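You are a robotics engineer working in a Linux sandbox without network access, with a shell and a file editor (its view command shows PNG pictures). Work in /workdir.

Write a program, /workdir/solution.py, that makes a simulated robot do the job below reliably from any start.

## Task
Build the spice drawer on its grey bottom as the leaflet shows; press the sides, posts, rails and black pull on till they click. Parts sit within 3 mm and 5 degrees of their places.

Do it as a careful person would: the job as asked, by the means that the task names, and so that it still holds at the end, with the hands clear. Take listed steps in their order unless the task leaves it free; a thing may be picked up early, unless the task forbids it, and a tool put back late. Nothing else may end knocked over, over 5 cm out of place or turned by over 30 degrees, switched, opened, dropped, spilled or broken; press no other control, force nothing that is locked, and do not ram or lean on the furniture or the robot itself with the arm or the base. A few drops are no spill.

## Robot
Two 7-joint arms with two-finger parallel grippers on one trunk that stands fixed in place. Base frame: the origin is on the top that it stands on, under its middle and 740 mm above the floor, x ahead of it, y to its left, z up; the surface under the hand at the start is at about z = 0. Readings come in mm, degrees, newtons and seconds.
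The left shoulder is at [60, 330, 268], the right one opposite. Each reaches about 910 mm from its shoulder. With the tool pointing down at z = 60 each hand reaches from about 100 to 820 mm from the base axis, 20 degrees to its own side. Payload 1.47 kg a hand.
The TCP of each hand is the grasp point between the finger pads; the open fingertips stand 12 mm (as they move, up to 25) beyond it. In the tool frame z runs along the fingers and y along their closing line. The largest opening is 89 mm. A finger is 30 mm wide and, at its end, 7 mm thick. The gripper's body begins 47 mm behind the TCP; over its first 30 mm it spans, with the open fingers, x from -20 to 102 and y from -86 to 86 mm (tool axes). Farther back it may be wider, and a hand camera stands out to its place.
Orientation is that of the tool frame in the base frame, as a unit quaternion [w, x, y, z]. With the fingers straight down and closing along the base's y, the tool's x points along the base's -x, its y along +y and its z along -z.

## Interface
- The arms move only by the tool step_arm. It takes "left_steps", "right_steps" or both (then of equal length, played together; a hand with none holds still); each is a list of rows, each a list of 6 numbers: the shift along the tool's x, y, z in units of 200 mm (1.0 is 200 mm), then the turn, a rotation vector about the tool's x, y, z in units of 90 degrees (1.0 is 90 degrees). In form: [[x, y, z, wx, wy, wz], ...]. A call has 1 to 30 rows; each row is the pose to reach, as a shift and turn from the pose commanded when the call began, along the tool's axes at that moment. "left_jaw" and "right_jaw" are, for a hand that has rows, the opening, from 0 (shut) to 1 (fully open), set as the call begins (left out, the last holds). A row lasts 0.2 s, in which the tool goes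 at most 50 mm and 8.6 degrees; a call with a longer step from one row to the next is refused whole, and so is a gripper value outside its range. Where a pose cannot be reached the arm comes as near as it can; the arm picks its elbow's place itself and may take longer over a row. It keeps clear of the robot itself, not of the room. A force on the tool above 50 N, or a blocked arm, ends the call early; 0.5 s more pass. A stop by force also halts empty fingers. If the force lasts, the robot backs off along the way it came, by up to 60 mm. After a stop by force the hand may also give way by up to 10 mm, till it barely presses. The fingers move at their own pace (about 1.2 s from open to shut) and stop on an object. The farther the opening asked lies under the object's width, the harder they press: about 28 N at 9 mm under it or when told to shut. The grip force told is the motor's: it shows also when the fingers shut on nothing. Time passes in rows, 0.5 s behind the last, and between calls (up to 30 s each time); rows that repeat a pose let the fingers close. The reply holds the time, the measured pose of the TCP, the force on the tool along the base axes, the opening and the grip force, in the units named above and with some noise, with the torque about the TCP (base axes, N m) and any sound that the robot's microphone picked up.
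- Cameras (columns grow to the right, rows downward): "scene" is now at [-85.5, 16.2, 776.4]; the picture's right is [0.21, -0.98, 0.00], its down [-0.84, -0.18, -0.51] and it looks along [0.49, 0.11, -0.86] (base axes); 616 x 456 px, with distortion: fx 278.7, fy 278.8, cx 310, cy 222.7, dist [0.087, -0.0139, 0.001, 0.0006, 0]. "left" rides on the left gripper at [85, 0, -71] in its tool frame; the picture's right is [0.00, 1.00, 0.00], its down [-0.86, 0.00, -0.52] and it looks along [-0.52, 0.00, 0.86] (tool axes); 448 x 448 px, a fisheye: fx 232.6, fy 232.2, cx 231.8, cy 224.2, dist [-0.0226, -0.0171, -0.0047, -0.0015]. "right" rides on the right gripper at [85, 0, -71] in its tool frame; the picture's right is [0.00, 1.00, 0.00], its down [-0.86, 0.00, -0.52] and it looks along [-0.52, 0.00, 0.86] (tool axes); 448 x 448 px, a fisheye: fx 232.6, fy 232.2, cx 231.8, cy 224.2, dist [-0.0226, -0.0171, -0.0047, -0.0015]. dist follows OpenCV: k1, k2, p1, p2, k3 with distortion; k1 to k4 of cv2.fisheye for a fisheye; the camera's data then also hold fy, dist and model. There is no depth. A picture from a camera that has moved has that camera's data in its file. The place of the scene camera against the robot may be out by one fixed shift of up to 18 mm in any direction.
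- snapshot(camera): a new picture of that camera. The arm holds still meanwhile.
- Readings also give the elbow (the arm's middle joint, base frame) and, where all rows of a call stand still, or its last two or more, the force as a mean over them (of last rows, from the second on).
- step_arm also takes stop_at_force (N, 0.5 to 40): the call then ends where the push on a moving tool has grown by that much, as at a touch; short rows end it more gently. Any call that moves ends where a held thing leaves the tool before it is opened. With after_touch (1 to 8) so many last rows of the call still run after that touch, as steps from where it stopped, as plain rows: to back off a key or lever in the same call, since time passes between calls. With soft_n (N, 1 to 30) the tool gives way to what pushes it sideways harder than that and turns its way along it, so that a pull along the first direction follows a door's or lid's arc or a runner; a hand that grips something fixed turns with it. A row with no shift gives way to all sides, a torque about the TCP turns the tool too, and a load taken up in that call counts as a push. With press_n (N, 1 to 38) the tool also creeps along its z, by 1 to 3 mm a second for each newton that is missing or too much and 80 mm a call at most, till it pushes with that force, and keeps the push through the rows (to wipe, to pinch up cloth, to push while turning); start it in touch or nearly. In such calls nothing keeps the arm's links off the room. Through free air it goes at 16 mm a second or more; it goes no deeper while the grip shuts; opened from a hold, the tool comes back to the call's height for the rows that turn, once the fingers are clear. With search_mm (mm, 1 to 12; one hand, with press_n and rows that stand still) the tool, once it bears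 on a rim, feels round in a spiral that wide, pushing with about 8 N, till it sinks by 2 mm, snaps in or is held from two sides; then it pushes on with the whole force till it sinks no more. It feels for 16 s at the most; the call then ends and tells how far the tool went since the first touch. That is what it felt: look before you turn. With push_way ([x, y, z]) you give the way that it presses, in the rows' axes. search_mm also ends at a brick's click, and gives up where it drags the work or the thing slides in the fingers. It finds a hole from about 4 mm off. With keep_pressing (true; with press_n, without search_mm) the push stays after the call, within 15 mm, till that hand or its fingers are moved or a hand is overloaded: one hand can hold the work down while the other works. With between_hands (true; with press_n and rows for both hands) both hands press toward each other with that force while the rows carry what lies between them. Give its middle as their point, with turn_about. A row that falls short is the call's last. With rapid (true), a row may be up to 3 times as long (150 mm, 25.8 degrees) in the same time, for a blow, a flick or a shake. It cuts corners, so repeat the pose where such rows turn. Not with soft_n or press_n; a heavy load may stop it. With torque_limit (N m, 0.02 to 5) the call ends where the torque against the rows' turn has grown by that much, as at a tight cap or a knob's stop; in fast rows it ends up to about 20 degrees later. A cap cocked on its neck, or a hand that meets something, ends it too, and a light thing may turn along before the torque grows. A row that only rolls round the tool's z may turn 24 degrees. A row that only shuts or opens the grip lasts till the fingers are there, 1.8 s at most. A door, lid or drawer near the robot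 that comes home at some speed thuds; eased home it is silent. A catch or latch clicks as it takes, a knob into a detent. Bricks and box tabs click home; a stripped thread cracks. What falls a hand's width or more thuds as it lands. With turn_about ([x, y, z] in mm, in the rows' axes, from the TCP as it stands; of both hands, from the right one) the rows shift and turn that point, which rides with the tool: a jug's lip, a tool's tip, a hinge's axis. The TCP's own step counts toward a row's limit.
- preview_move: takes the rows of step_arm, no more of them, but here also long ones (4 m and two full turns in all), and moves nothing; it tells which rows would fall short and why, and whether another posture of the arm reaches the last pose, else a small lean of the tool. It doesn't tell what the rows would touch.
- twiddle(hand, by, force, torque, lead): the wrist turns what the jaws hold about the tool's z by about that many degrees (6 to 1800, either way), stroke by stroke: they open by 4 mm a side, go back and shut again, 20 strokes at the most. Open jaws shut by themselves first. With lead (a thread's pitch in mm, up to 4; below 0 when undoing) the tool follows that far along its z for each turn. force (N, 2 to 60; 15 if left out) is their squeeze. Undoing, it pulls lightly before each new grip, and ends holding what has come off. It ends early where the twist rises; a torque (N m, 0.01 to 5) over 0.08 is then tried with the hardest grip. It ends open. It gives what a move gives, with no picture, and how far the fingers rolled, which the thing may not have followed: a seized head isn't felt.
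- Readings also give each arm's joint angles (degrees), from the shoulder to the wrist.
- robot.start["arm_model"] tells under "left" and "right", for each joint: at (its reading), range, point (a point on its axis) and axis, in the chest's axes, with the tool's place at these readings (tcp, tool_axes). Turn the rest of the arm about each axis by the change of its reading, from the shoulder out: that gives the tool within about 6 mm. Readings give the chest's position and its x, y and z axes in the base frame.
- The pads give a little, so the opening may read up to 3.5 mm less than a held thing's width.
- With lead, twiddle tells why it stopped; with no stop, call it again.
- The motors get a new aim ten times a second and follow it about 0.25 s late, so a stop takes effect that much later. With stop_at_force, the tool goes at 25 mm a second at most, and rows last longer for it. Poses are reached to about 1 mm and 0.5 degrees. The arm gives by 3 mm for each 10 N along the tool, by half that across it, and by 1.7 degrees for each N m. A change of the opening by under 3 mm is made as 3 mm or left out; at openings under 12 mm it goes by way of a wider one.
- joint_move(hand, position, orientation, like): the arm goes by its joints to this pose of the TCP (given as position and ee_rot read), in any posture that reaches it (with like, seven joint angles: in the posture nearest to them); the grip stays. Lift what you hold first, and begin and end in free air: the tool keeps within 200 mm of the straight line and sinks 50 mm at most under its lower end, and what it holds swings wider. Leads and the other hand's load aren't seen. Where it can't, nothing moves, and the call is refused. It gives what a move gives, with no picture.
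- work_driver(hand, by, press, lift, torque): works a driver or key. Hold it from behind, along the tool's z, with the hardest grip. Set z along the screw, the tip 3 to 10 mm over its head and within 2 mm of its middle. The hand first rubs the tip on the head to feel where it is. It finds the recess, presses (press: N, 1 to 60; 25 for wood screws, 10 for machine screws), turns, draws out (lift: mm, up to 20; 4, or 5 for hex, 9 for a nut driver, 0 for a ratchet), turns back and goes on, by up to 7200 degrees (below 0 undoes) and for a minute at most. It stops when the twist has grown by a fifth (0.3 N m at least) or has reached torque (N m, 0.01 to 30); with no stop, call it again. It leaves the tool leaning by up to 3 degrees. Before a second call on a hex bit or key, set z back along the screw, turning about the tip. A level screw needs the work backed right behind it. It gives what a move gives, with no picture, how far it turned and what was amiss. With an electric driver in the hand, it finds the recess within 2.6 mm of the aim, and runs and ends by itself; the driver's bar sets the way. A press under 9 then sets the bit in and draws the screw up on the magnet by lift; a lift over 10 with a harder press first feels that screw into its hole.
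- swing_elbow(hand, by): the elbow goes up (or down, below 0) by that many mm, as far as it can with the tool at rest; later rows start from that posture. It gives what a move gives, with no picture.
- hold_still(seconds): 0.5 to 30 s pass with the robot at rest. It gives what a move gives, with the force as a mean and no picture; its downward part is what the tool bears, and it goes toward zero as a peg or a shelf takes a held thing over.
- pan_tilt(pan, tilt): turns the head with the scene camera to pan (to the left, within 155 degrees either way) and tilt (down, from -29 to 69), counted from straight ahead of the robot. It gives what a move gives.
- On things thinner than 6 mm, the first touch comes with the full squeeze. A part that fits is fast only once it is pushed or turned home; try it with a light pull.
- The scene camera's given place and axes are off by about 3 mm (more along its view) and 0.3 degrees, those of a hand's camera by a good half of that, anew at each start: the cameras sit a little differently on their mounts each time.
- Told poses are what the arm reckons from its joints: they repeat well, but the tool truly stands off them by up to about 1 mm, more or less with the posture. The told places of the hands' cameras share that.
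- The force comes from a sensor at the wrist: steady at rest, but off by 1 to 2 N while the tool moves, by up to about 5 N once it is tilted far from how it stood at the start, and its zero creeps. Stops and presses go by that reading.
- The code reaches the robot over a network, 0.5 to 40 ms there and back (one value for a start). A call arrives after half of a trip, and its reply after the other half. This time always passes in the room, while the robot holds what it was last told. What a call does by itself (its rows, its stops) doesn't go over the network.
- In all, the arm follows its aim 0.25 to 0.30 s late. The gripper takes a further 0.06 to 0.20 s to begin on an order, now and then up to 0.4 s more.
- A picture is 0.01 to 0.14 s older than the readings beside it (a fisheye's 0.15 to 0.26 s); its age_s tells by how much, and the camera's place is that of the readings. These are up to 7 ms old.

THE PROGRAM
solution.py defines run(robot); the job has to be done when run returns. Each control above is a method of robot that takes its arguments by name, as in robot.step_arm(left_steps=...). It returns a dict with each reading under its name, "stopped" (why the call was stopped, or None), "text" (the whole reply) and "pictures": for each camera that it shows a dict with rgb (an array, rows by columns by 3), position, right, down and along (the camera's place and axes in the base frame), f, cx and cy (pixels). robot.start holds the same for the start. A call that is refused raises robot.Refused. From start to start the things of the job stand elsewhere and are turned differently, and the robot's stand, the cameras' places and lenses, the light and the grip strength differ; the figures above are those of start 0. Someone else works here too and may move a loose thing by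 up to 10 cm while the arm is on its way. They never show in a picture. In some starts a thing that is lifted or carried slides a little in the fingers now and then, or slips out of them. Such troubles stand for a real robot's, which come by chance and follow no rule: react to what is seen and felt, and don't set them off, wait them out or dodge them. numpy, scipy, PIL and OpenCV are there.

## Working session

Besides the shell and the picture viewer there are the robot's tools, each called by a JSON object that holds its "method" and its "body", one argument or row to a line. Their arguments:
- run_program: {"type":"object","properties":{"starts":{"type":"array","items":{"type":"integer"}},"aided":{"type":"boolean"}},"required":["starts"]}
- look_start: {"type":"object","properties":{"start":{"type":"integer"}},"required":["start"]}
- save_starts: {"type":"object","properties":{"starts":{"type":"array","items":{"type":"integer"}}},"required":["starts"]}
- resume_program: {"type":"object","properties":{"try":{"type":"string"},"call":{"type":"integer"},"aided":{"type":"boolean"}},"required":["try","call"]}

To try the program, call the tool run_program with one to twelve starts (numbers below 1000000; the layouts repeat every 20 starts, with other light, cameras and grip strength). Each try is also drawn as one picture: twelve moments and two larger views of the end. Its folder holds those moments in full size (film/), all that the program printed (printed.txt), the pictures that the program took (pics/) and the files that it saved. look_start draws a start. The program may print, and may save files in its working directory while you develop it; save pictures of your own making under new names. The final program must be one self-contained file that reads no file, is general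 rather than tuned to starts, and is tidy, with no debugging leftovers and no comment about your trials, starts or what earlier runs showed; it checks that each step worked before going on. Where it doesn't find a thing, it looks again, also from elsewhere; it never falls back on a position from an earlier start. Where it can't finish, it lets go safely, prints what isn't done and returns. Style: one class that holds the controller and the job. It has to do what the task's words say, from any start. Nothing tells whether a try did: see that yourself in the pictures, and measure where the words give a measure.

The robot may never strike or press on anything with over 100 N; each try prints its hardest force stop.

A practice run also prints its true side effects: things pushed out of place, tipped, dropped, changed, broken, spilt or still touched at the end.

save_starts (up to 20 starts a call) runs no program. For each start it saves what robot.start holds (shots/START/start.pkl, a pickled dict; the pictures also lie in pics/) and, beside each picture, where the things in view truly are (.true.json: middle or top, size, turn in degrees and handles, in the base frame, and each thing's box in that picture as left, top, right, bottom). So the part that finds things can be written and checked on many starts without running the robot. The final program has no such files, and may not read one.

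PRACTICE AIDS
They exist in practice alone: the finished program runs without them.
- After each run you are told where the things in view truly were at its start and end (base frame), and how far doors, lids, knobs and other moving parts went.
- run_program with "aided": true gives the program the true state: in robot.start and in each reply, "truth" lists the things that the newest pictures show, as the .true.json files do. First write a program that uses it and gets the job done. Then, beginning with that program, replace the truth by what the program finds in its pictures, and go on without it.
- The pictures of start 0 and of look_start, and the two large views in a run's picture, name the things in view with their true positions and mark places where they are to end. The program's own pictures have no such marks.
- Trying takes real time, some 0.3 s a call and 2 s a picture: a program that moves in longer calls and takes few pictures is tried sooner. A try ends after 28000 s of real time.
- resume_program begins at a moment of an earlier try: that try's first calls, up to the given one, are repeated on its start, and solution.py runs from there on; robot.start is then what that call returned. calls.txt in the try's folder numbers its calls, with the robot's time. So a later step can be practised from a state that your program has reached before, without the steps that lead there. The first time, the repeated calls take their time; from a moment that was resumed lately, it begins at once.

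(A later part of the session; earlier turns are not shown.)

View /workdir/v/a.png

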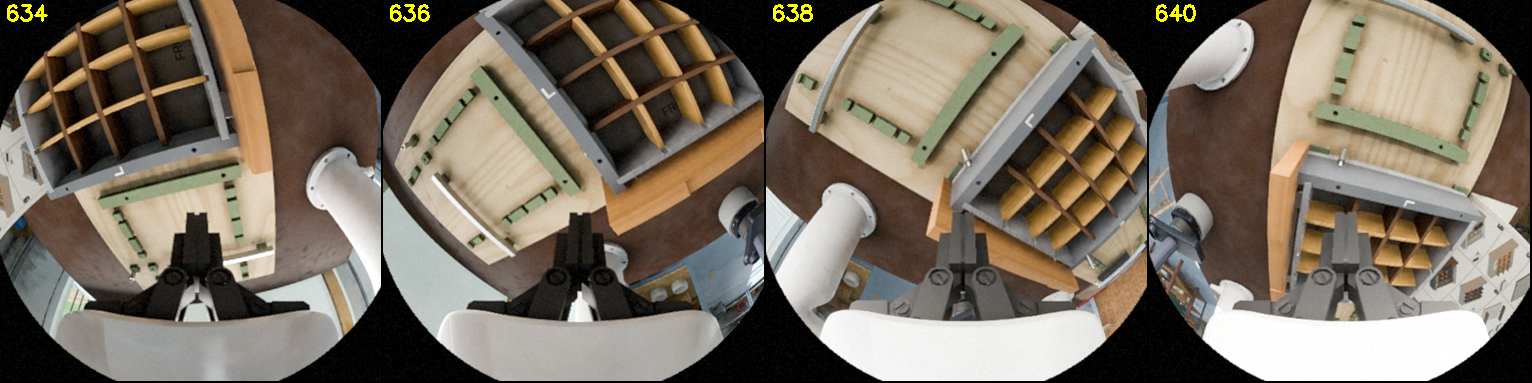

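```bash
cd /workdir; ls; wc -l dev/sol.py; sed -n 1,420p dev/sol.py
```

```text
data
dev
pics
runs
shots
solution.py
start0
v
1513 dev/sol.py
"""Builds the spice drawer from its kit, in the leaflet's order.

Parts are found by fitting their outlines to the hand cameras' pictures, and go in by feel.
Lengths are in mm, angles in degrees, forces in N. A part's frame sits in the middle of its top
face with x along it; the drawer's frame is that of its bottom, x to the back and y to the left.
"""
import contextlib
import itertools
import math
import re
from collections import namedtuple
from types import SimpleNamespace as Record

import cv2
import numpy as np
from numpy.linalg import inv, norm
from scipy.optimize import least_squares
from scipy.spatial.transform import Rotation


def pose(x=0.0, y=0.0, z=0.0, roll=0.0, pitch=0.0, yaw=0.0):
    T = np.eye(4)
    T[:3, :3] = Rotation.from_euler('xyz', [roll, pitch, yaw], degrees=True).as_matrix()
    T[:3, 3] = x, y, z
    return T


def figures(T):
    """The six numbers that pose() takes."""
    return np.r_[T[:3, 3], Rotation.from_matrix(T[:3, :3]).as_euler('xyz', degrees=True)]


def poses(shifts, spins):
    """A stack of poses, from rows of x, y, z and of roll, pitch, yaw."""
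    T = np.tile(np.eye(4), (len(spins), 1, 1))
    T[:, :3, :3], T[:, :3, 3] = Rotation.from_euler('xyz', spins, degrees=True).as_matrix(), shifts
    return T


def moved(T, points):
    return points @ np.swapaxes(T[..., :3, :3], -1, -2) + (T[:, None, :3, 3] if T.ndim == 3 else T[:3, 3])


def raised(T, by):
    return pose(z=by) @ T


def at_height(T, z):
    return raised(T, z - T[2, 3])


def turned(T, yaw):
    """T turned about the vertical through its own origin."""
    return pose(*T[:3, 3], yaw=yaw) @ pose(*-T[:3, 3]) @ T


def levelled(T):
    return pose(*figures(T) * [1, 1, 1, 0, 0, 1])


def line(A, B, step=49.0):
    """Poses from A to B, at most a step apart and turning no faster than a row may."""
    length, spin = norm(B[:3, 3] - A[:3, 3]), Rotation.from_matrix(A[:3, :3].T @ B[:3, :3]).as_rotvec()
    turn = 23 if length + norm(spin[:2]) < 1e-4 else 8.5
    count = max(1, math.ceil(max(length / step, np.degrees(norm(spin)) / turn)))
    path = []
    for share in np.arange(1, count + 1) / count:
        T = A + (B - A) * share
        T[:3, :3] = A[:3, :3] @ Rotation.from_rotvec(spin * share).as_matrix()
        path.append(T)
    return path


def stroke(a, b):
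    """An edge, cut into short strokes of seven points each."""
    a, b = np.array(a, float), np.array(b, float)
    length = norm(b - a)
    trim = (b - a) * min(1 / length, 0.25)
    return np.linspace(a + trim, b - trim, 7 * math.ceil(length / 10)).reshape(-1, 7, 3)


def uprights(spans, ys, z0, z1):
    return [stroke((x, y, z0), (x, y, z1)) for span in spans for x in span for y in ys]


def board(x0, x1, y0, y1, z=0.0, grooves=(), depth=0.0):
    """The edges of a board's top face, with grooves (from, to) in its y0 face."""
    cuts = [c for a, b in grooves for c in ((a, y0, z), (a, y0 + depth, z), (b, y0 + depth, z), (b, y0, z))]
    corners = [(x0, y0, z)] + cuts + [(x1, y0, z), (x1, y1, z), (x0, y1, z)]
    return [stroke(a, b) for a, b in zip(corners, corners[1:] + corners[:1])]


def block(x0, x1, y0, y1, z0, z1):
    return board(x0, x1, y0, y1, z0) + board(x0, x1, y0, y1, z1) + uprights([(x0, x1)], (y0, y1), z0, z1)


def ring(x, y, z, radius):
    angle = np.linspace(0, 2 * np.pi, 56, endpoint=False).reshape(8, 7)
    return [np.stack([x + radius * np.cos(angle), y + radius * np.sin(angle), z + 0 * angle], -1)]


def shape(top, *boxes, marks=(), rods=(), bulk=None, mirror=1, grey=True):
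    """What a part looks like. Its boxes (x0, x1, y0, y1, z0, z1) hide what lies behind them.

    Upright, it is found by the edges of its top. Lying anyhow, it is found by the edges of its bulk, by the marks
    that tell its faces apart and by the flanks of its rods (x, z0, z1, radius, weight). Lines of negative weight
    must not show: they run on beyond its ends. Its core is the middle of its bulk, with x along it.
    """
    flip = np.array([1, mirror, 1])
    bulk = np.reshape(bulk or boxes[0], (3, 2))
    slim = np.ptp(bulk, axis=1).argmax() == 2
    lines = [(edge, 0, 2) for edge in marks]
    if not slim:
        lines += [(edge, 0, 1) for edge in block(*bulk.ravel())]
        lines += [(stroke((x * 1.04, y, z), (x + np.sign(x) * 22, y, z)), 0, -2) for x, y, z in itertools.product(*bulk)]
    lines += [(stroke((x, 0, z0), (x, 0, z1)), side * radius, weight) for x, z0, z1, radius, weight in rods for side in (1, -1)]
    pieces = [(piece * flip, radius, weight) for edge, radius, weight in lines for piece in edge]
    strokes, radii, weights = map(np.array, zip(*pieces))
    ways, core = strokes[:, -1] - strokes[:, 0], pose(*bulk.mean(1), pitch=90 * slim)
    half = np.abs(np.ptp(bulk, axis=1) / 2 @ core[:3, :3])
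    hull = list(itertools.product(np.linspace(-1, 1, 1 + int(half[0] / 6) * 2), (-0.8, 0.8), (-0.9, 0.9)))
    return Record(strokes=np.concatenate(top) * flip, boxes=np.sort(np.reshape(boxes, (-1, 3, 2)) * flip[:, None]),
                  points=strokes[:, 3], ways=ways / norm(ways, axis=1, keepdims=True), radii=radii, weights=weights,
                  core=core, half=half, hull=moved(core, hull * half), grey=grey)


SLOTS = [(x - 3.3, x + 3.3) for x in (-58.5, 0, 58.5)]
NOTCHES = [(x - 3.4, x + 3.4) for x in (-56, 0, 56)]
GROOVES = [(-121.2, -112.8), (111.7, 124.3)]
POST_HOLES = ring(-85, 0, 0, 2.6) + ring(85, 0, 0, 2.6)
INNER_BOARD = (-120.5, 120.5, -26.7, -19.1, -95, -39)

BOTTOM = shape(board(-130, 130, -131, 131) + [r for x in (-90, 60) for y in (-124, 124) for r in ring(x, y, 0, 3.2)],
               (-130, 130, -131, 131, -16, 0))
LEFT_SIDE, RIGHT_SIDE = (
    shape(board(-130, 130, -7, 7, 0, GROOVES, 4) + POST_HOLES, (-130, 130, -7, 7, -56, 0), mirror=mirror,
          marks=POST_HOLES + uprights(GROOVES, [-7], -56, 0), rods=[(x, -57, -65, 2.7, 4) for x in (-90, 60)])
    for mirror in (1, -1))
BACK = shape(board(-120.5, 120.5, -6, 6, 0, SLOTS, 3) + uprights(SLOTS, [-6], 0, -40), (-120.5, 120.5, -6, 6, -56, 0),
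             marks=uprights(SLOTS, [-6], -56, 0))
FRONT = shape(board(-145, -60.5, -9, 9) + board(60.5, 145, -9, 9) + [stroke((-60, y, -2.5), (60, y, -2.5)) for y in (-9, 9)]
              + board(*INNER_BOARD[:4], -39, SLOTS, 3) + uprights(SLOTS, [-26.7], -39, -79),
              (-145, 145, -9, 9, -103, -2.5), (-145, -60.5, -9, 9, -3, 0), (60.5, 145, -9, 9, -3, 0), INNER_BOARD,
              marks=block(*INNER_BOARD) + uprights(SLOTS, [-26.7], -95, -39), bulk=(-145, 145, -9, 9, -103, 0), grey=False)
OAK = shape([edge for a, b in np.reshape([-115, *np.ravel(NOTCHES), 115], (4, 2)) for edge in board(a, b, -3, 3)],
            (-115, 115, -3, 3, -45, 0), marks=uprights(NOTCHES, (-3, 3), -22.5, 0), grey=False)
WALNUT = shape(board(-116.5, 116.5, -3, 3), (-116.5, 116.5, -3, 3, -45, 0),
               marks=uprights(SLOTS, (-3, 3), -45, -22.5), grey=False)
POST = shape(ring(0, 0, 0, 2.25) + ring(0, 0, -7, 5) + uprights([[0]], (-5, 5), -8, -32), (-3.5, 3.5, -3.5, 3.5, -32, -7),
             rods=[(0, z, z - 6, 4.4, 1 if -40 < z < 0 else -2) for z in (14, 8, -8, -14, -20, -26, -42, -48)]
             + [(0, z, z - 7, 2.2, 1) for z in (0, -33)], bulk=(-5, 5, -5, 5, -40, 0))
RAIL = shape(board(-105, 105, -6, 6), (-105, 105, -6, 6, -13, 0), marks=ring(-85, 0, -13, 2.6) + ring(85, 0, -13, 2.6))
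PULL = shape(board(-60, 60, -19, 19), (-60, 60, -19, 19, -14.5, 0),
             marks=[stroke((-60, y, -14.5), (60, y, -14.5)) for y in (-4.7, -2.2)])

# The table and the kit's board with its racks, and spare places for parts, in the drawer's frame.
KIT = np.reshape([(-999, 999, -999, 999, -99, -31), (-183, 147, -479, 479, -31, -16), (-130, 130, -131, 131, -16, 0)]
                 + [(x - 19, x + 19, y - 19, y + 19, -16, -10) for x in (-122, 122) for y in (-122, 122)]
                 + [(-131, 96, y - 10, y + 10, -16, -4) for y in (-190, 190)] + [(-141, -38, -405, -388, -16, -4)]
                 + [(x - 8, x + 8, y0, y1, -16, -4) for x in (-112, 76) for y0, y1 in ((213, 327), (-372, -213), (404, 457))]
                 + [(x - 8.5, x + 8.5, y - 8.5, y + 8.5, -16, -4) for x, y in ((32, -405), (87, -405), (72, 365), (117, 365))]
                 + [(x - 9, x + 9, y - 6, y + 6, -16, -4) for x in (-153, 17) for y in (363, -452)], (-1, 3, 2))
SPARE_HOLE = pose(42, -190, 28)
RAIL_REST = {'left': pose(-18, 252, 9), 'right': pose(-18, -252, 9)}

# The leaflet's stand, which leans back behind the kit.
STAND_POSE, STAND = pose(172, -20, -31, pitch=30), np.array([[(0, 150), (-195, 195), (0, 300)]])

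# Where no part is looked for: on the leaflet's stand and in the room round the kit.
BEYOND = np.reshape([(157, 450, -320, 320, -31, 10), (-999, -320, -999, 999, -99, 999), (260, 999, -999, 999, -99, 999),
                     (-999, 999, -999, -570, -99, 999), (-999, 999, 570, 999, -99, 999)], (-1, 3, 2))

# The feet of the arms and of the head, in the base frame.
TRUNK = np.array([[(-20, 130), (y - 70, y + 70), (0, 200)] for y in (-330, 0, 330)])

# Points on the outside of a finger, from the middle of its pad's end, and of the gripper's body and camera.
FINGER = np.array([(x, y, z) for x in range(-15, 16, 5)
                   for y, z in [(0, 0), (3.5, 0), (7, 0), (10, -6), (12.5, -12)] + list(np.linspace((12.5, -42), (48, -62), 8))])
BODY = np.array([(x, y, -47) for x in range(-24, 103, 6) for y in (-42, -21, 0, 21, 42)])

BOTTOM_TOP = 31.0
DOWN = pose(roll=180)
SIGN = {'left': 1, 'right': -1}
OTHER = {'left': 'right', 'right': 'left'}
SHOULDER = {hand: np.array([60, 330 * sign]) for hand, sign in SIGN.items()}
FULL_OPENING = 89.0
FINGERTIPS = 24.5
PAD_MIDDLE = 12.0
WRIST = 247.0
TRAVEL_HEIGHT = 185.0
STATION_POSTURE = [17, -10, 0, 149, 103, 79, 40]
USUAL_MISS = np.array([0.6, 0.6, 0.6, 0.3, 0.3, 0.3])
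ENDS = np.array([-1, 1])
ZIGZAG = [(0, y) for y in (0.8, 1.6, 0.4, -0.6, -1.4, -2.2, -1, 0, 1, 2, 2.8, 1.6, 0.4, -0.8, -2, -3, -1.5, 0, 1.5)]
LENGTHWISE = [(x, 0) for x in (0.6, -0.6, 1.2, -1.2, 0.3, -0.3, 1.8, -1.8, 0.9, -0.9, 2.4, -2.4)]
RINGS = [(0, 0)] + [(r * math.cos(a), r * math.sin(a)) for r, n in ((1.4, 6), (2.7, 10)) for a in np.arange(n) * 2 * np.pi / n]

INSIDE = np.c_[np.linspace(-0.7, 0.7, 9), np.resize([0.4, 0, -0.4], 9), np.repeat([0.4, -0.4, 0], 3)]
CHANCE = 0.3
RANDOM = np.random.default_rng(0)
SLANTS = np.array([(0, 0), (-0.2, 0), (0.2, 0), (-0.1, -0.08), (0.1, 0.08)])

Gate = namedtuple('Gate', 'height edge half rubs short', defaults=[0, 0, RINGS, 0])


def leaflet():
    """The parts in the order in which they go in.

    rack and seat are a part's places in the kit and in the drawer, both in the drawer's frame; grasp is
    the TCP's x and z on it; guides are the parts that it goes into; clicks are the x at which it is pressed on.
    At a gate it has to find its way into something: it is then height over its seat, and its leading edge,
    at z = edge, reaches half to either side. rubs are the offsets at which the way in is felt for, and short
    is how far one end can keep off its wall.
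    """
    parts = []

    def add(name, form, hand, rack, seat, width, grasp, gates, guides, clicks=()):
        parts.append(Record(name=name, shape=form, hand=hand, rack=pose(*rack), seat=seat, width=width, grasp=grasp,
                            gates=gates, guides=guides, clicks=clicks, home=None, place=None, done=False))

    for hand, form in (('left', LEFT_SIDE), ('right', RIGHT_SIDE)):
        add(f'{hand} side', form, hand, (-18, 190 * SIGN[hand], 52), pose(0, 124 * SIGN[hand], 56), 14, (0, 0),
            [Gate(9.5)], ['bottom'], [0, 130, -45, 45])
    add('back', BACK, 'right', (-18, -352, 40), pose(118, 0, 56, yaw=-90), 12, (0, -10),
        [Gate(56, -56, 120, ZIGZAG, 1.1)], ['side'])
    add('front', FRONT, 'left', (-18, 438, 91), pose(-139.9, 0, 95, yaw=90), 18, (0, -10),
        [Gate(56, -95, 120, ZIGZAG, 1.1)], ['side'])
    for n in range(3):
        add(f'oak divider {n + 1}', OAK, 'left', (-18, 232 + 40 * n, 29), pose(-0.4, 58.5 * (n - 1), 45), 6, (0, -8),
            [Gate(56, -45, 114, ZIGZAG, 0.9)], ['back', 'front'])
    walls_and_notches = [Gate(56, -45, 116, [(0, 0)] * 16, 3), Gate(45, -45, 58.5, LENGTHWISE), Gate(22.5, -22.5, 58.5, ZIGZAG)]
    for n in range(3):
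        add(f'walnut divider {n + 1}', WALNUT, 'right', (-18, -232 - 40 * n, 29), pose(55.6 - 56 * n, 0, 45, yaw=-90),
            6, (29, -8), walls_and_notches, ['oak', 'side'])
    for n, (hand, x, y) in enumerate((('right', 32, -405), ('right', 87, -405), ('left', 72, 365), ('left', 117, 365))):
        add(f'post {n + 1}', POST, hand, (x, y, 28), pose(170 * (n % 2) - 85, 124 * SIGN[hand], 88), 10, (0, 0),
            [Gate(8)], [f'{hand} side'], [0])
    for hand, y in (('left', 363), ('right', -452)):
        add(f'{hand} rail', RAIL, hand, (-68, y, 9), pose(0, 124 * SIGN[hand], 94), 12, (0, 4),
            [Gate(7)], [f'{hand} side'], [0])
    add('pull', PULL, 'right', (-88, -403, 8.3), pose(-146.9, 0, 95, yaw=-90), 38, (10, 4),
        [Gate(14.5, rubs=RINGS[:1] + LENGTHWISE[:4] + RINGS[1:])], ['front'], [0])
    return parts


def project(view, points, eye=None):
    eye = view.eye if eye is None else eye
    q = (points - eye[:3, 3]) @ eye[:3, :3]
    radius = np.hypot(q[..., 0], q[..., 1]) + 1e-9
    angle = np.arctan2(radius, q[..., 2])
    bent = angle * np.polyval(view.lens, np.minimum(angle, 1.2) ** 2)
    return q[..., :2] * (bent / radius)[..., None] * view.focal + view.centre


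def cast(starts, ways, solids, margin=0.0):
    """How far along its way each ray first meets one of the solids (pose, boxes), these shrunk by the margin."""
    reach = np.inf
    for T, boxes in solids:
        start, way = (np.moveaxis(np.float32(v), -1, 0).copy() for v in (moved(inv(T), starts), ways @ T[:3, :3] + 1e-9))
        for box in np.float32(boxes + (margin, -margin)):
            a, b = (np.array([(box[k, end] - start[k]) / way[k] for k in range(3)]) for end in (0, 1))
            enter, leave = np.minimum(a, b).max(0), np.maximum(a, b).min(0)
            reach = np.where((enter < leave) & (leave > 0), np.minimum(reach, enter), reach)
    return reach


def in_sight(view, points, solids):
    """Which points lie in the picture with neither the gripper nor one of the solids before them."""
    uv = project(view, points)
    size = view.image.shape[0]
    free = (norm(uv - view.centre, axis=-1) < 0.482 * size) & (uv[..., 1] < 0.78 * size) & (uv[..., 0] < size - 5)
    return free & (cast(points, view.eye[:3, 3] - points, solids + [view.fingers], 0.9) >= 1)


def colours(view, uv):
    flat = uv.reshape(-1, uv.shape[-2], 2).astype(np.float32)
    return cv2.remap(view.image, flat, None, cv2.INTER_CUBIC).reshape(*uv.shape[:-1], 3)


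def sureness(slope, colour):
    """How surely a change of colour per pixel is an edge, from 0 to 1."""
    return slope ** 2 / (slope ** 2 + (2.5 + 0.025 * colour.mean(-1)) ** 2)


def edges_near(view, strokes, reach):
    """For each stroke: its pixel and normal, and the offsets and weights of the edges along that normal."""
    uv = project(view, strokes)
    along = np.gradient(uv, axis=1)
    normal = along[..., ::-1] * [1, -1] / (norm(along, axis=-1, keepdims=True) + 1e-9)
    steps = np.arange(-2 * reach - 2, 2 * reach + 3) / 2
    profile = colours(view, uv[:, :, None] + normal[:, :, None] * steps[:, None]).mean(1)
    slope = norm(profile[:, 2:] - profile[:, :-2], axis=-1)
    a, b, c = slope[:, :-2], slope[:, 1:-1], slope[:, 2:]
    peak = (b > a) & (b >= c)
    offset = steps[2:-2] + np.where(peak, (c - a) / (4 * (2 * b - a - c) + 1e-9), 0)
    return uv[:, 3], normal[:, 3], offset, peak * sureness(b, profile[:, 2:-2])


def fit(view, strokes, T, span, slack, solids):
    """The pose near T that lays the strokes on the picture's edges, and the share of them that are there.

    For each of the six figures of a pose, span is how far to search and slack how far it is apt to be off.
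    """
    slack = np.array(slack) + 1e-9
    strokes = strokes[in_sight(view, moved(T, strokes[:, ::3]), solids).all(1)]
    if len(strokes) < 5:
        return Record(pose=T, score=0.0)

    def rates(q, normal):
        uv = [project(view, moved(T @ pose(*q + d), strokes[:, 3])) for d in np.eye(7, 6) / 10]
        return 10 * ((uv[:6] - uv[6]) * normal).sum(-1).T

    q = np.zeros(6)
    if any(span):
        J = rates(q, edges_near(view, moved(T, strokes), 1)[1])
        reach = int(min(45, np.abs(J * span).sum(1).max() + 3))
        offset, weight = edges_near(view, moved(T, strokes), reach)[2:]
        bins = np.arange(-2 * reach, 2 * reach + 1) / 2
        counts = np.minimum(np.ceil(np.percentile(np.abs(J), 97, axis=0) * span), 18).astype(int)
        grid = np.array(list(itertools.product(*[np.linspace(-s, s, 2 * n + 1) if n else [0] for s, n in zip(span, counts)])))
        total = -0.5 * ((grid / slack) ** 2).sum(1)
        for j, o, w in zip(J, offset, weight):
            total += np.interp(grid @ j, bins, (w * np.exp(-(bins[:, None] - o) ** 2 / 1.6)).max(1), 0, 0)
        q = grid[total.argmax()]
    for width in (1.2, 0.8, 0.6, 0.5):
        uv, normal, offset, weight = edges_near(view, moved(T @ pose(*q), strokes), 3)
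        best = np.arange(len(uv)), (weight * np.exp(-offset ** 2 / 3)).argmax(1)
        offset, weight = offset[best], weight[best]
        J, step = rates(q, normal) * slack, np.zeros(6)
        for _ in range(4):
            trust = weight / (1 + ((offset - J @ step) / width) ** 2) ** 2 / 0.5 ** 2
            step = np.linalg.solve((J.T * trust) @ J + np.eye(6), (J.T * trust) @ offset - q / slack)
        q = q + step * slack
    hits = weight * np.exp(-(offset - J @ step) ** 2 / 1.5)
    return Record(pose=T @ pose(*q), score=hits.mean(), hits=hits, strokes=strokes, trust=trust, normal=normal,
                  seen=uv + normal * offset[:, None])


def sweep(view, form, T, reach, yaws, cell):
    """Level poses within reach of T at which the picture shows something like the form's top, best first."""
    strokes = form.strokes[np.abs(form.strokes[..., 2]).max(1) < 3]
    inner = int(reach / cell)
    outer = inner + int(norm(strokes, axis=-1).max() / cell) + 2
    x, y = np.mgrid[-outer:outer + 1, -outer:outer + 1] * cell
    plane = np.stack([x, y, 0 * x], -1) + T[:3, 3]
    flat = cv2.GaussianBlur(colours(view, project(view, plane)), (0, 0), 0.8)
    free = in_sight(view, plane, [])
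    dx, dy = np.gradient(flat, axis=(0, 1))
    maps = [free * sureness(0.6 * norm(dx * math.sin(a) - dy * math.cos(a), axis=-1), flat) for a in np.arange(12) * np.pi / 12]
    found = []
    for yaw in yaws:
        turn = turned(T, yaw)[:3, :3]
        total = 0
        for points in strokes @ turn.T:
            way = points[-1] - points[0]
            i, j = np.rint(points[3, :2] / cell).astype(int) + outer - inner
            total = total + maps[round(math.atan2(way[1], way[0]) * 12 / np.pi) % 12][i:i + 2 * inner + 1, j:j + 2 * inner + 1]
        for i, j in np.argwhere((total == cv2.dilate(total, np.ones((5, 5)))) & (total > 0.8 * total.max())):
            found.append((total[i, j], pose((i - inner) * cell, (j - inner) * cell) @ turned(T, yaw)))
    return [T for _, T in sorted(found, key=lambda item: -item[0])[:8]]


def clutter(view, T):
    """How much of the bottom's face shows edges, if it lies at T."""
    x, y = np.mgrid[-114:115:3, -114:115:3]
    flat = colours(view, project(view, moved(T, np.stack([x, y, 0 * x], -1).reshape(-1, 3)).reshape(*x.shape, 3)))
    return sureness(np.hypot(*norm(np.gradient(flat, axis=(0, 1)), axis=-1)), flat).mean()


def survey(solids, niches, drawer, tried):
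    """The relief: the heights of the known things on the table, in cells of 2 mm, with these grown sideways by so much.

    Shrunk, it has the niches cut out of it. It also keeps the spots that were tried in vain.
    """
    x, y = np.mgrid[0:700:2, -700:900:2]
    ground, up = np.stack([x, y, 0 * x], -1), np.array([0, 0, 1])
    heights = np.float32(200 - cast(ground + 200 * up, -up, solids + [(drawer @ STAND_POSE, STAND)]))
    maps = {grown: cv2.dilate(heights, np.ones((grown + 1, grown + 1))) for grown in (0, 2, 4, 40)}
    maps[-2] = cv2.erode(np.minimum(heights, cast(ground, up, niches)), np.ones((3, 3)))
    return Record(maps=maps, middle=drawer[1, 3], tried=np.reshape(tried, (-1, 3)))


def vain_tries(form, relief, T):
    """How many of the spots that were tried in vain lie at the part, if it lies at T."""
    return (np.abs(moved(inv(T @ form.core), relief.tried)) < form.half + 20).all(-1).sum(-1)


def clearance(relief, points, grown):
    """How high the lowest of the points is over the relief."""
    i, j = np.rint(points[..., 0] / 2).astype(int), np.rint(points[..., 1] / 2 + 350).astype(int)
    return (points[..., 2] - relief.maps[grown][i.clip(0, 349), j.clip(0, 799)]).min(-1)


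def mark_edges(view, solids, blind=()):
    """Gives the view the depth of the known solids, the edges that they do not explain, and where it is not grey."""
    eye, size = view.eye[:3, 3], len(view.image)
    flat = (np.mgrid[:size, :size].T - view.centre) / view.focal
    bent, angles = norm(flat, axis=-1) + 1e-9, np.linspace(0, 1.3, 99)
    angle = np.interp(bent, angles * np.polyval(view.lens, angles ** 2), angles)
    rays = np.dstack([flat * (np.sin(angle) / bent)[..., None], np.cos(angle)]) @ view.eye[:3, :3].T
    depth = np.float32(np.minimum(cast(eye, rays, solids), 999))
    free = in_sight(view, eye + 200 * rays, []) & (cast(eye, rays, blind) > depth)
    view.known = cv2.dilate(np.float32(np.abs(cv2.Laplacian(depth, -1)) > 0.002 * depth), np.ones((2, 2)))
    dx, dy = (cv2.Sobel(view.image, -1, a, 1 - a) for a in (1, 0))
    thin = (cv2.Canny(np.int16(dx), np.int16(dy), 14, 14, L2gradient=True) > 0) & free & (view.known == 0)
    weight = thin * sureness(np.hypot(norm(dx, axis=-1), norm(dy, axis=-1)) / 8, view.image)
    turn = np.arctan2(2 * (dx * dy).sum(-1), (dx * dx - dy * dy).sum(-1))
    view.edges = [np.uint8(255 * weight * np.exp(-5 * (1 + np.cos(turn - k * np.pi / 6)))) for k in range(12)]
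    view.depth = depth * free
    view.tinted = np.clip(5 * np.log((view.image[..., :2].max(-1) + 12) / (view.image[..., 2] + 12)) - 0.5, 0, 1)


def pixels(view, points):
    """The rows and columns at which the points appear in a marked view, and which of them nothing known hides."""
    u, v = np.moveaxis(np.rint(project(view, points)).astype(int).clip(0, len(view.depth) - 1), -1, 0)
    return v, u, norm(points - view.eye[:3, 3], axis=-1) < view.depth[v, u] + 4


def lookalikes(form, T):
    """The poses in which the part's bulk fills the same room as at T."""
```

```bash
cd /workdir; sed -n 420,800p dev/sol.py
```

```text
    """The poses in which the part's bulk fills the same room as at T."""
    flips = [pose(roll=roll, yaw=yaw) for roll in range(0, 360, 90 if form is RAIL else 180) for yaw in (0, 180)]
    return np.array([T @ form.core @ flip @ inv(form.core) for flip in flips])


def blur_edges(view, width):
    """Gives a marked view the worth of an edge at each place and direction, in percent: nil where one shows by chance."""
    def soft(image):
        return cv2.GaussianBlur(np.float32(image), (0, 0), width)

    chance = CHANCE * (1 - soft(view.known))
    view.worth = np.array([np.int8(np.rint(np.minimum(width * soft(edges), 100) - 100 * chance)) for edges in view.edges])


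def evidence(form, views, T, every=1):
    """For each pose: how many more of the part's edge points show than would by chance, and how many are in sight."""
    points, ways, radii, weights = (a[::every] for a in (form.points, form.ways, form.radii, form.weights))
    axis, way = moved(T, points), ways @ np.swapaxes(T[:, :3, :3], 1, 2)
    total = count = 0
    for view in views:
        eye = view.eye[:3, 3]
        aside = np.cross(way, axis - eye)
        P = axis + aside * (radii / norm(aside, axis=-1))[..., None]
        along = project(view, P + way) - project(view, P)
        v, u, seen = pixels(view, P)
        hits = view.worth[np.rint(np.arctan2(along[..., 1], along[..., 0]) * 12 / np.pi).astype(int) % 12, v, u] / 100
        if form is not POST:
            seen &= cast(points, (eye - axis) @ T[:, :3, :3], [(np.eye(4), form.boxes)], 0.5) > 1
        score = (seen * np.where(weights > 0, hits, np.maximum(hits, 0))) @ weights
        count = count + seen @ np.maximum(weights, 0)
        if form.grey:
            v, u, seen = pixels(view, moved(T @ form.core, INSIDE * form.half))
            score -= 0.8 * np.abs(score) * (seen * view.tinted[v, u]).sum(1) / (seen.sum(1) + 1)
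        total = total + score
    return total * every, count * every


def merit(form, views, relief, T, width):
    """The evidence, less for poses that float over the relief, sink into it or were tried in vain."""
    every = min(int(width * 1.4), len(form.points) // 24) | 1
    score = np.concatenate([evidence(form, views, some, every)[0] for some in np.array_split(T, 1 + len(T) // 2000)])
    if relief:
        hull = moved(T, form.hull)
        off = np.maximum(-clearance(relief, hull, -2), clearance(relief, hull, 4))
        score -= 0.1 * np.abs(score) * np.minimum(np.maximum(off - 2 - width, 0) + 0.7 * vain_tries(form, relief, T), 9)
    return score


def shake(form, views, relief, T, stages):
    """Improves the poses by random steps, in stages of (blur, poses kept, rounds); returns them best first, with their merits."""
    scale = np.r_[2.5, 1, 1, 57 / form.half[1:].max(), 57 / form.half[0], 57 / form.half[0]]
    for width, keep, rounds in stages:
        for view in views:
            blur_edges(view, width)
        score = merit(form, views, relief, T, width)
        best = np.argsort(-score)[:keep]
        T, score = T[best], score[best]
        for _ in range(rounds):
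            tries = np.tile(T, (1 + 1500 // len(T), 1, 1))
            steps = RANDOM.normal(size=(len(tries), 6)) * scale * width * RANDOM.uniform(0, 1.6, (len(tries), 1))
            steps *= RANDOM.random(steps.shape) < 0.6
            tries = tries @ form.core @ poses(steps[:, :3], steps[:, 3:]) @ inv(form.core)
            tries, scores = np.r_[T, tries], np.r_[score, merit(form, views, relief, tries, width)]
            best = scores.reshape(-1, len(T)).argmax(0) * len(T) + np.arange(len(T))
            T, score = tries[best], scores[best]
    return T[np.argsort(-score)], np.sort(score)[::-1]


def search_near(form, views, relief, guesses, heading, blurs=(1.5, 1)):
    """The best pose near the guesses or their lookalikes, and the share of the part's edges that show.

    Where the pictures cannot tell, the part is taken to point along the heading.
    """
    T = np.concatenate([lookalikes(form, guess) for guess in guesses])
    T, score = shake(form, views, relief, T, [(width, len(T), 10) for width in blurs])
    best = T[(score + 0.02 * np.abs(score) * (T[:, :3, 0] @ heading)).argmax()]
    total, count = evidence(form, views, best[None])
    return Record(pose=best, share=total[0] / (count[0] + 10) + CHANCE)


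def search_about(form, views, relief, spots):
    """The likeliest poses of a part that rests on the relief somewhere about the spots."""
    count = 40000
    anyhow = RANDOM.uniform(-1, 1, (count, 3)) * (180, min(85, 2700 / form.half[0]), 180)
    square = RANDOM.integers(0, 4, (count, 3)) * (90, 0, 90) + RANDOM.normal(size=(count, 3)) * (0, 0, 15)
    T = poses(RANDOM.choice(spots, count) + RANDOM.normal(size=(count, 3)) * (60, 70, 0),
              np.where(RANDOM.random((count, 3)) < (0.4, 0.3, 0.4), anyhow, square)) @ inv(form.core)
    T[:, 2, 3] -= np.concatenate([clearance(relief, moved(some, form.hull), -2) for some in np.array_split(T, 20)])
    return list(shake(form, views, relief, T, ((6, 2000, 6), (4, 700, 6), (2.5, 150, 8), (1.5, 30, 8)))[0][:4])


def pinched(form, T):
    """The pose nearest to T, in a tool's frame, in which the part lies flat between the pads."""
    core = T @ form.core
    face = core[:3, 1 + np.abs(core[1, 1:3]).argmax()]
    core[:3, :3] = Rotation.from_rotvec(np.cross(face * np.sign(face[1]), (0, 1, 0))).as_matrix() @ core[:3, :3]
    core[1, 3] = 0
    return core @ inv(form.core)


def by_its_holes(views, T):
    """The pose of a rail that hangs at T whose holes face the view that shows a dark spot near its free end."""
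    def darkness(view):
        shade = colours(view, project(view, axis) + [[(-3, 0)], [(0, 0)], [(3, 0)]]).mean(-1)
        return 1 - (shade.min(1) / np.median(shade, axis=1)).min()

    axis = moved(T @ RAIL.core, np.linspace((72, 0, 0), (97, 0, 0), 26) * np.sign(T[2, 0]))
    eye = max(views, key=darkness).eye[:3, 3]
    return min(lookalikes(RAIL, T)[::2], key=lambda flip: flip[:3, 2] @ (eye - flip[:3, 3]))


def fingertips(opening):
    """How far the fingertips stand beyond the TCP."""
    return FINGERTIPS - 12.5 * (opening / FULL_OPENING) ** 2


def cramp(hand, T):
    """By how much tool poses fold the arm too tightly or come too near the other arm."""
    def distance(shoulder, behind):
        return norm((T[..., :3, 3] - behind * T[..., :3, 2])[..., :2] - SHOULDER[shoulder], axis=-1)

    return np.maximum(0, np.maximum(228 - distance(hand, WRIST), 198 - distance(OTHER[hand], 100)))


def off_shoulders(T):
    """T moved outward as far as a long part, or a hand that turns about, needs to keep clear of the shoulders."""
    xy = T[:2, 3]
    for shoulder in SHOULDER.values():
        xy = shoulder + (xy - shoulder) * max(1, 250 / norm(xy - shoulder))
    return pose(*xy - T[:2, 3]) @ T


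def awkwardness(hand, T, openings, relief):
    """The cost of tool poses at these openings: for running into things, leaning, cramping the arm and leaving the kit."""
    points = [moved(T, BODY)]
    for opening, side in itertools.product(openings, (1, -1)):
        points.append(moved(T, (FINGER + np.c_[0 * opening, opening / 2, fingertips(opening)][:, None]) * (1, side, 1)))
    points = np.concatenate(points, 1)
    cost = sum(weight * np.clip(-clearance(relief, points, grown), 0, most)
               for grown, weight, most in ((0, 3, 30), (2, 1, 4), (4, 0.5, 4)))
    cost += np.degrees(np.arccos(-T[:, 2, 2].clip(-1, 1))) ** 2 / 250 + 2 * cramp(hand, T)
    cost += np.maximum(0, np.abs(T[:, 1, 3] - WRIST * T[:, 1, 2] - relief.middle) - 550)
    return cost + 999 * ((openings[0] > FULL_OPENING) | (T[:, 2, 2] > -0.5) | (T[:, 0, 0] < -0.5))


def random_grasp(part, place, relief, missed, twist):
    """The best of many random grasps across a part that lies at that place, or at a twist to a post.

    A good one keeps clear of other things, goes deep, is square to the part, near its middle and upright,
    and is not one that has missed before. A post is handy only if it is held near one end, with the other free.
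    At a twist the pads take it by its ends, or turn it square as they shut.
    """
    form, count = part.shape, 2000
    core, half, rod, endwise = form.core, form.half, form is POST, twist != 0
    if form is FRONT and place[2, 1] < -0.6:
        core, half = pose(0, -18, -67), np.array([120, 9, 28])
    if rod:
        place = pose(*figures(place @ core) * [1, 1, 1, 0, 1, 1]) @ DOWN @ inv(core)
        core, half = core @ pose(yaw=twist), np.abs(pose(yaw=twist)[:3, :3]) @ half

    def evenly(low, high):
        return RANDOM.uniform(low, high, count)

    def sometimes(limit):
        return evenly(-limit, limit) * (evenly(0, 1) < 0.6)

    face, flip, lean = RANDOM.integers(0, 1 if rod else 4, count), RANDOM.integers(0, 2, count), np.abs(sometimes(22))
    skew, offset = sometimes(35), evenly(-1, 1) * (14 if endwise else 23) if rod else sometimes(0.4 * half[0])
    handy = (np.abs(offset - 15.5) < 2.5) & (not endwise) | (not rod)
    slant = np.radians(np.abs(skew)) * (endwise or not rod)
    across, along = half[1 + face % 2], half[2 - face % 2]
    near = np.minimum(along, 8)
    width, spare, depth = 2 * (across * np.cos(slant) + near * np.sin(slant)), evenly(4, 22), evenly(3, 22) + 2 * rod
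    beyond = depth + across * np.sin(slant) - near * np.cos(slant) - fingertips(2 * across)
    X, Y, Z = np.eye(3)[:, None]
    pivot = core @ poses(0, 90 * face[:, None] * X) @ poses((near - along)[:, None] * Z, 180 * flip[:, None] * Z)
    square = poses(offset[:, None] * X, -lean[:, None] * Y) @ poses(beyond[:, None] * Z, np.zeros((count, 3)))
    T = place @ pivot @ poses(0, skew[:, None] * X) @ square
    before = T @ poses(-(depth + 4)[:, None] * Z, np.zeros((count, 3)))
    cost = np.maximum(awkwardness(part.hand, T, (width + spare, 2 * across + 2), relief),
                      awkwardness(part.hand, before, [width + spare], relief))
    depth -= 4 * rod
    cost += 16 * np.exp(-depth / 5) + 12 * np.exp(-spare / 6) + np.abs(skew) / 5.7 + lean / 8
    cost += np.abs(offset) * (0.05 + form.half.prod() / 4e5) + 5 * ~handy + flip * (not rod)
    cost += 3 * endwise + 2 * abs(math.sin(math.radians(2 * twist)))
    for M in missed:
        cost += 8 * np.exp(-norm(T[:, :3, 3] - M[:3, 3], axis=1) / 15 - norm(T[:, :3, :3] - M[:3, :3], axis=(1, 2)))
    best = cost.argmin()
    return Record(pose=T[best], before=before[best], opening=(width + spare)[best], width=2 * across[best], depth=depth[best],
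                  lean=lean[best], slant=slant[best], grip=pivot[best] @ square[best], handy=handy[best], cost=cost[best])


def plan_grasp(part, place, relief, missed=(), rounds=20):
    """The best grasp. A post is also tried endwise, and with the pads square to the kit, where they fit between walls."""
    yaw = figures(place @ part.shape.core)[5]
    twists = (0, 90, yaw + 90, 0, 0) if part.shape is POST else [0]
    grasps = [random_grasp(part, place, relief, missed, twist) for twist in np.resize(twists, rounds)]
    return min(grasps, key=lambda grasp: grasp.cost)


def plan_drag(part, place, relief):
    """The best shift by which to drag a part to where it can be gripped, and the tool's pose with its tips on the part."""
    hull, over = moved(place, part.shape.hull), (place @ part.shape.core)[:3, 3] + (0, 0, 99)
    lowest = clearance(relief, hull, -2) - 3
    shifts = [shift for shift in RANDOM.uniform(-1, 1, (24, 3)) * (20, 40, 0)
              if clearance(relief, hull + np.linspace(0, shift, 9)[:, None], -2).min() > lowest] or [np.zeros(3)]
    costs = [plan_grasp(part, pose(*shift) @ place, relief, rounds=3).cost + norm(shift) / 10 for shift in shifts]
    shift = shifts[np.argmin(costs)]
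    top = over - (0, 0, cast(over[None], np.array([[0, 0, -1]]), [(place, part.shape.boxes)])[0])
    spins, aside = RANDOM.uniform(-1, 1, (4000, 3)) * (40, 20, 115), RANDOM.uniform(-12, 12, (4000, 1))
    T = poses(top, spins) @ DOWN @ poses(aside * (1, 0, 0) - (0, 0, FINGERTIPS), 0 * spins)
    cost = sum(awkwardness(part.hand, pose(*share * shift[:2], -2) @ T, [np.zeros(1)], relief) for share in (0, 1))
    cost += np.abs(aside[:, 0]) / 4
    return Record(pose=T[cost.argmin()], shift=shift, cost=min(costs) + cost.min() / 4)


class DrawerBuilder:
    """Drives the two arms and builds the drawer. A step that cannot be done raises RuntimeError."""

    def __init__(self, robot):
        self.robot = robot
        self.reply = robot.start
        self.aim = {hand: self.tool(hand) for hand in SIGN}
        self.mount = {hand: np.eye(4) for hand in SIGN}
        self.sightings = {hand: [] for hand in SIGN}
        self.parts = leaflet()
        self.kit = {}
        self.drawer = {}
        self.held = None
        self.rest = dict.fromkeys(SIGN, 0)
        self.heard = []

    # Moving

    def tool(self, hand):
        T = pose(*self.reply[f'{hand}_position'])
        T[:3, :3] = Rotation.from_quat(np.roll(self.reply[f'{hand}_ee_rot'], -1)).as_matrix()
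        return T

    def settle(self, hand):
        """With the tool at rest in free air: takes its aim to be where it is, but for half of a small miss."""
        miss = figures(inv(self.aim[hand]) @ self.tool(hand))
        self.aim[hand] = self.aim[hand] @ pose(*miss - miss.clip(-USUAL_MISS, USUAL_MISS) / 2)

    def load(self, hand):
        """Force and torque on the tool, less what they were at rest."""
        force = self.reply.get(f'{hand}_mean force', self.reply[f'{hand}_force'])
        return np.r_[force, self.reply[f'{hand}_torque']] - self.rest[hand]

    def tare(self, hand):
        self.rest[hand] = self.rest[hand] + self.load(hand)

    def take(self, reply):
        self.reply = reply
        self.heard += re.findall('snap|pop', str(reply.get('heard', '')))

    def joints(self):
        """How many joints are closed: they snap as they close and pop as they spring open."""
        return self.heard.count('snap') - self.heard.count('pop')

    def play(self, paths, jaws=None, **options):
        """Takes each hand along its poses; tells whether the way was gone to its end."""
        length = max(map(len, paths.values()))
        for start in range(0, length, 30):
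            call = {f'{hand}_jaw': min(1.0, opening / FULL_OPENING) for hand, opening in (jaws or {}).items()}
            for hand, path in paths.items():
                rows = (path + path[-1:] * length)[start:min(start + 30, length)]
                steps = inv(self.aim[hand]) @ np.array(rows)
                turns = Rotation.from_matrix(steps[:, :3, :3]).as_rotvec(degrees=True)
                call[f'{hand}_steps'] = np.c_[steps[:, :3, 3] / 200, turns / 90].tolist()
                self.aim[hand] = rows[-1]
            self.take(self.robot.step_arm(**call, **options))
            if self.reply['stopped'] or 'out of reach' in self.reply['text']:
                self.aim.update({hand: self.tool(hand) for hand in paths})
                return False
        return True

    def route(self, hand, *goals, step=49.0, hold=0):
        ends = (self.aim[hand],) + goals
        return [T for A, B in zip(ends, goals) for T in line(A, B, step)] + [ends[-1]] * hold

    def go(self, hand, *goals, step=49.0, hold=0, **options):
        return self.play({hand: self.route(hand, *goals, step=step, hold=hold)}, **options)

    def set_jaw(self, hand, opening):
        self.go(hand, hold=1, jaws={hand: opening})

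    def gripping(self, hand):
        return self.reply[f'{hand}_width'] > 2 and self.reply[f'{hand}_finger_force'] > 5

    def unwind(self, hand, T):
        """Brings the arm to T in its plain posture, elbow up."""
        way = T[:2, 3] - SHOULDER[hand]
        azimuth = math.degrees(math.atan2(-SIGN[hand] * way[1], way[0]))
        roll = azimuth + SIGN[hand] * math.degrees(math.atan2(T[1, 0], T[0, 0]))
        self.swing(hand, T, [azimuth, -25, 0, 140, 0, 65, math.remainder(roll, 360)])

    def swing(self, hand, T, posture):
        self.take(self.robot.joint_move(hand=hand, position=T[:3, 3].tolist(), like=posture,
                                        orientation=np.roll(Rotation.from_matrix(T[:3, :3]).as_quat(), 1).tolist()))
        self.aim[hand] = self.tool(hand) if self.reply['stopped'] else T

    def parking(self, hand):
        middle = self.drawer[hand][1, 3] if self.drawer else 0
        return pose(340, SIGN[hand] * max(420, SIGN[hand] * middle + 380), 280) @ DOWN

    def rise(self, hand, height):
        self.go(hand, at_height(self.aim[hand], max(height, self.aim[hand][2, 3])))

    def way_home(self, hand):
        return self.route(hand, at_height(self.aim[hand], max(TRAVEL_HEIGHT, self.aim[hand][2, 3])), self.parking(hand))

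    def park(self, hand):
        """Gets the hand out of the way, by its joints if it cannot get there along a line."""
        if not self.play({hand: self.way_home(hand)}):
            self.unwind(hand, self.parking(hand))

    def straighten(self, hand):
        """Undoes the twist that the upper arm gathers as it works."""
        if abs(self.reply[f'{hand}_joint angles'][2]) > 45:
            self.play({hand: self.way_home(hand)})
            self.unwind(hand, self.parking(hand))

    def travel(self, hand, T, opening=None, height=TRAVEL_HEIGHT):
        """Goes up to height, over and down to T, while the other hand gets out of the way; stops where its load slips out."""
        other, loaded = OTHER[hand], self.gripping(hand)
        if abs(self.aim[other][1, 3] - T[1, 3]) < 250 or self.aim[other][2, 3] < 100:
            self.park(other)
        up, over = (at_height(end, max(height, end[2, 3])) for end in (self.aim[hand], T))
        way = line(up, over)
        bend = [off_shoulders(way[len(way) // 2])] if loaded and height and len(way) > 4 else []
        paths = {hand: self.route(hand, up, *bend, over, T, hold=2)}
        if norm(self.aim[other][:3, 3] - self.parking(other)[:3, 3]) > 30:
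            paths[other] = self.way_home(other)
        if not self.play(paths, None if opening is None else {hand: opening}):
            if loaded and not self.gripping(hand):
                return
            self.park(other)
            self.unwind(hand, raised(over, 50))
            if not self.go(hand, T, hold=2, stop_at_force=10):
                raise RuntimeError(f'the {hand} hand cannot get to its place')
        self.settle(hand)

    # Seeing

    def look(self, hand):
        picture = self.robot.snapshot(camera=hand)['pictures'][hand]
        eye = pose(*picture['position'])
        eye[:3, :3] = Rotation.from_matrix(np.transpose([picture[k] for k in ('right', 'down', 'along')])).as_matrix()
        image = cv2.GaussianBlur(np.float32(picture['rgb']), (0, 0), 0.6)
        return Record(hand=hand, image=image, told=eye, eye=eye @ self.mount[hand],
                      focal=np.array([picture['f'], picture['fy']]), centre=np.array([picture['cx'], picture['cy']]),
                      lens=np.r_[picture['dist'][::-1], 1], tool=self.tool(hand), fingers=self.fingers(hand))

    def fingers(self, hand):
        """The hand's fingers, as a solid."""
        pad = self.reply[f'{hand}_width'] / 2
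        boxes = [(-x, x, side * (pad + 0.3), side * y, z0, z1) for side in (1, -1)
                 for x, y, z0, z1 in ((17, pad + 10, -40, 26), (19, pad + 19, -47, 8), (21, 86, -60, -22))]
        return self.tool(hand), np.sort(np.reshape(boxes, (-1, 3, 2)))

    def solids(self, hand, but=None):
        """Where the parts are, as far as they can hide something."""
        def place(part):
            if part is self.held:
                return self.tool(hand) @ inv(part.grip)
            return self.drawer[hand] @ part.seat if part.done else part.place

        return [(place(part), part.shape.boxes) for part in self.parts if part is not but]

    def find_bottom(self):
        for hand, x, y in (('left', 330, 100), ('right', 330, -130), ('left', 330, 330), ('left', 440, 60), ('right', 330, -360)):
            self.travel(hand, pose(x, y, 270) @ DOWN, FULL_OPENING)
            view = self.look(hand)
            fits = [fit(view, BOTTOM.strokes, T, (5, 5, 0, 0, 0, 2), (8, 8, 4, 0.3, 0.3, 3), [])
                    for T in sweep(view, BOTTOM, pose(x + 20, y, BOTTOM_TOP), 240, range(-30, 31, 3), 3.0)]
            best = max(fits, key=lambda f: f.score - clutter(view, f.pose), default=Record(score=0))
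            if best.score > 0.68 and clutter(view, best.pose) < 0.45 and len(best.strokes) > 0.6 * len(BOTTOM.strokes):
                self.drawer = dict.fromkeys(SIGN, at_height(levelled(best.pose), BOTTOM_TOP))
                return
        raise RuntimeError('the grey bottom is not to be seen')
```

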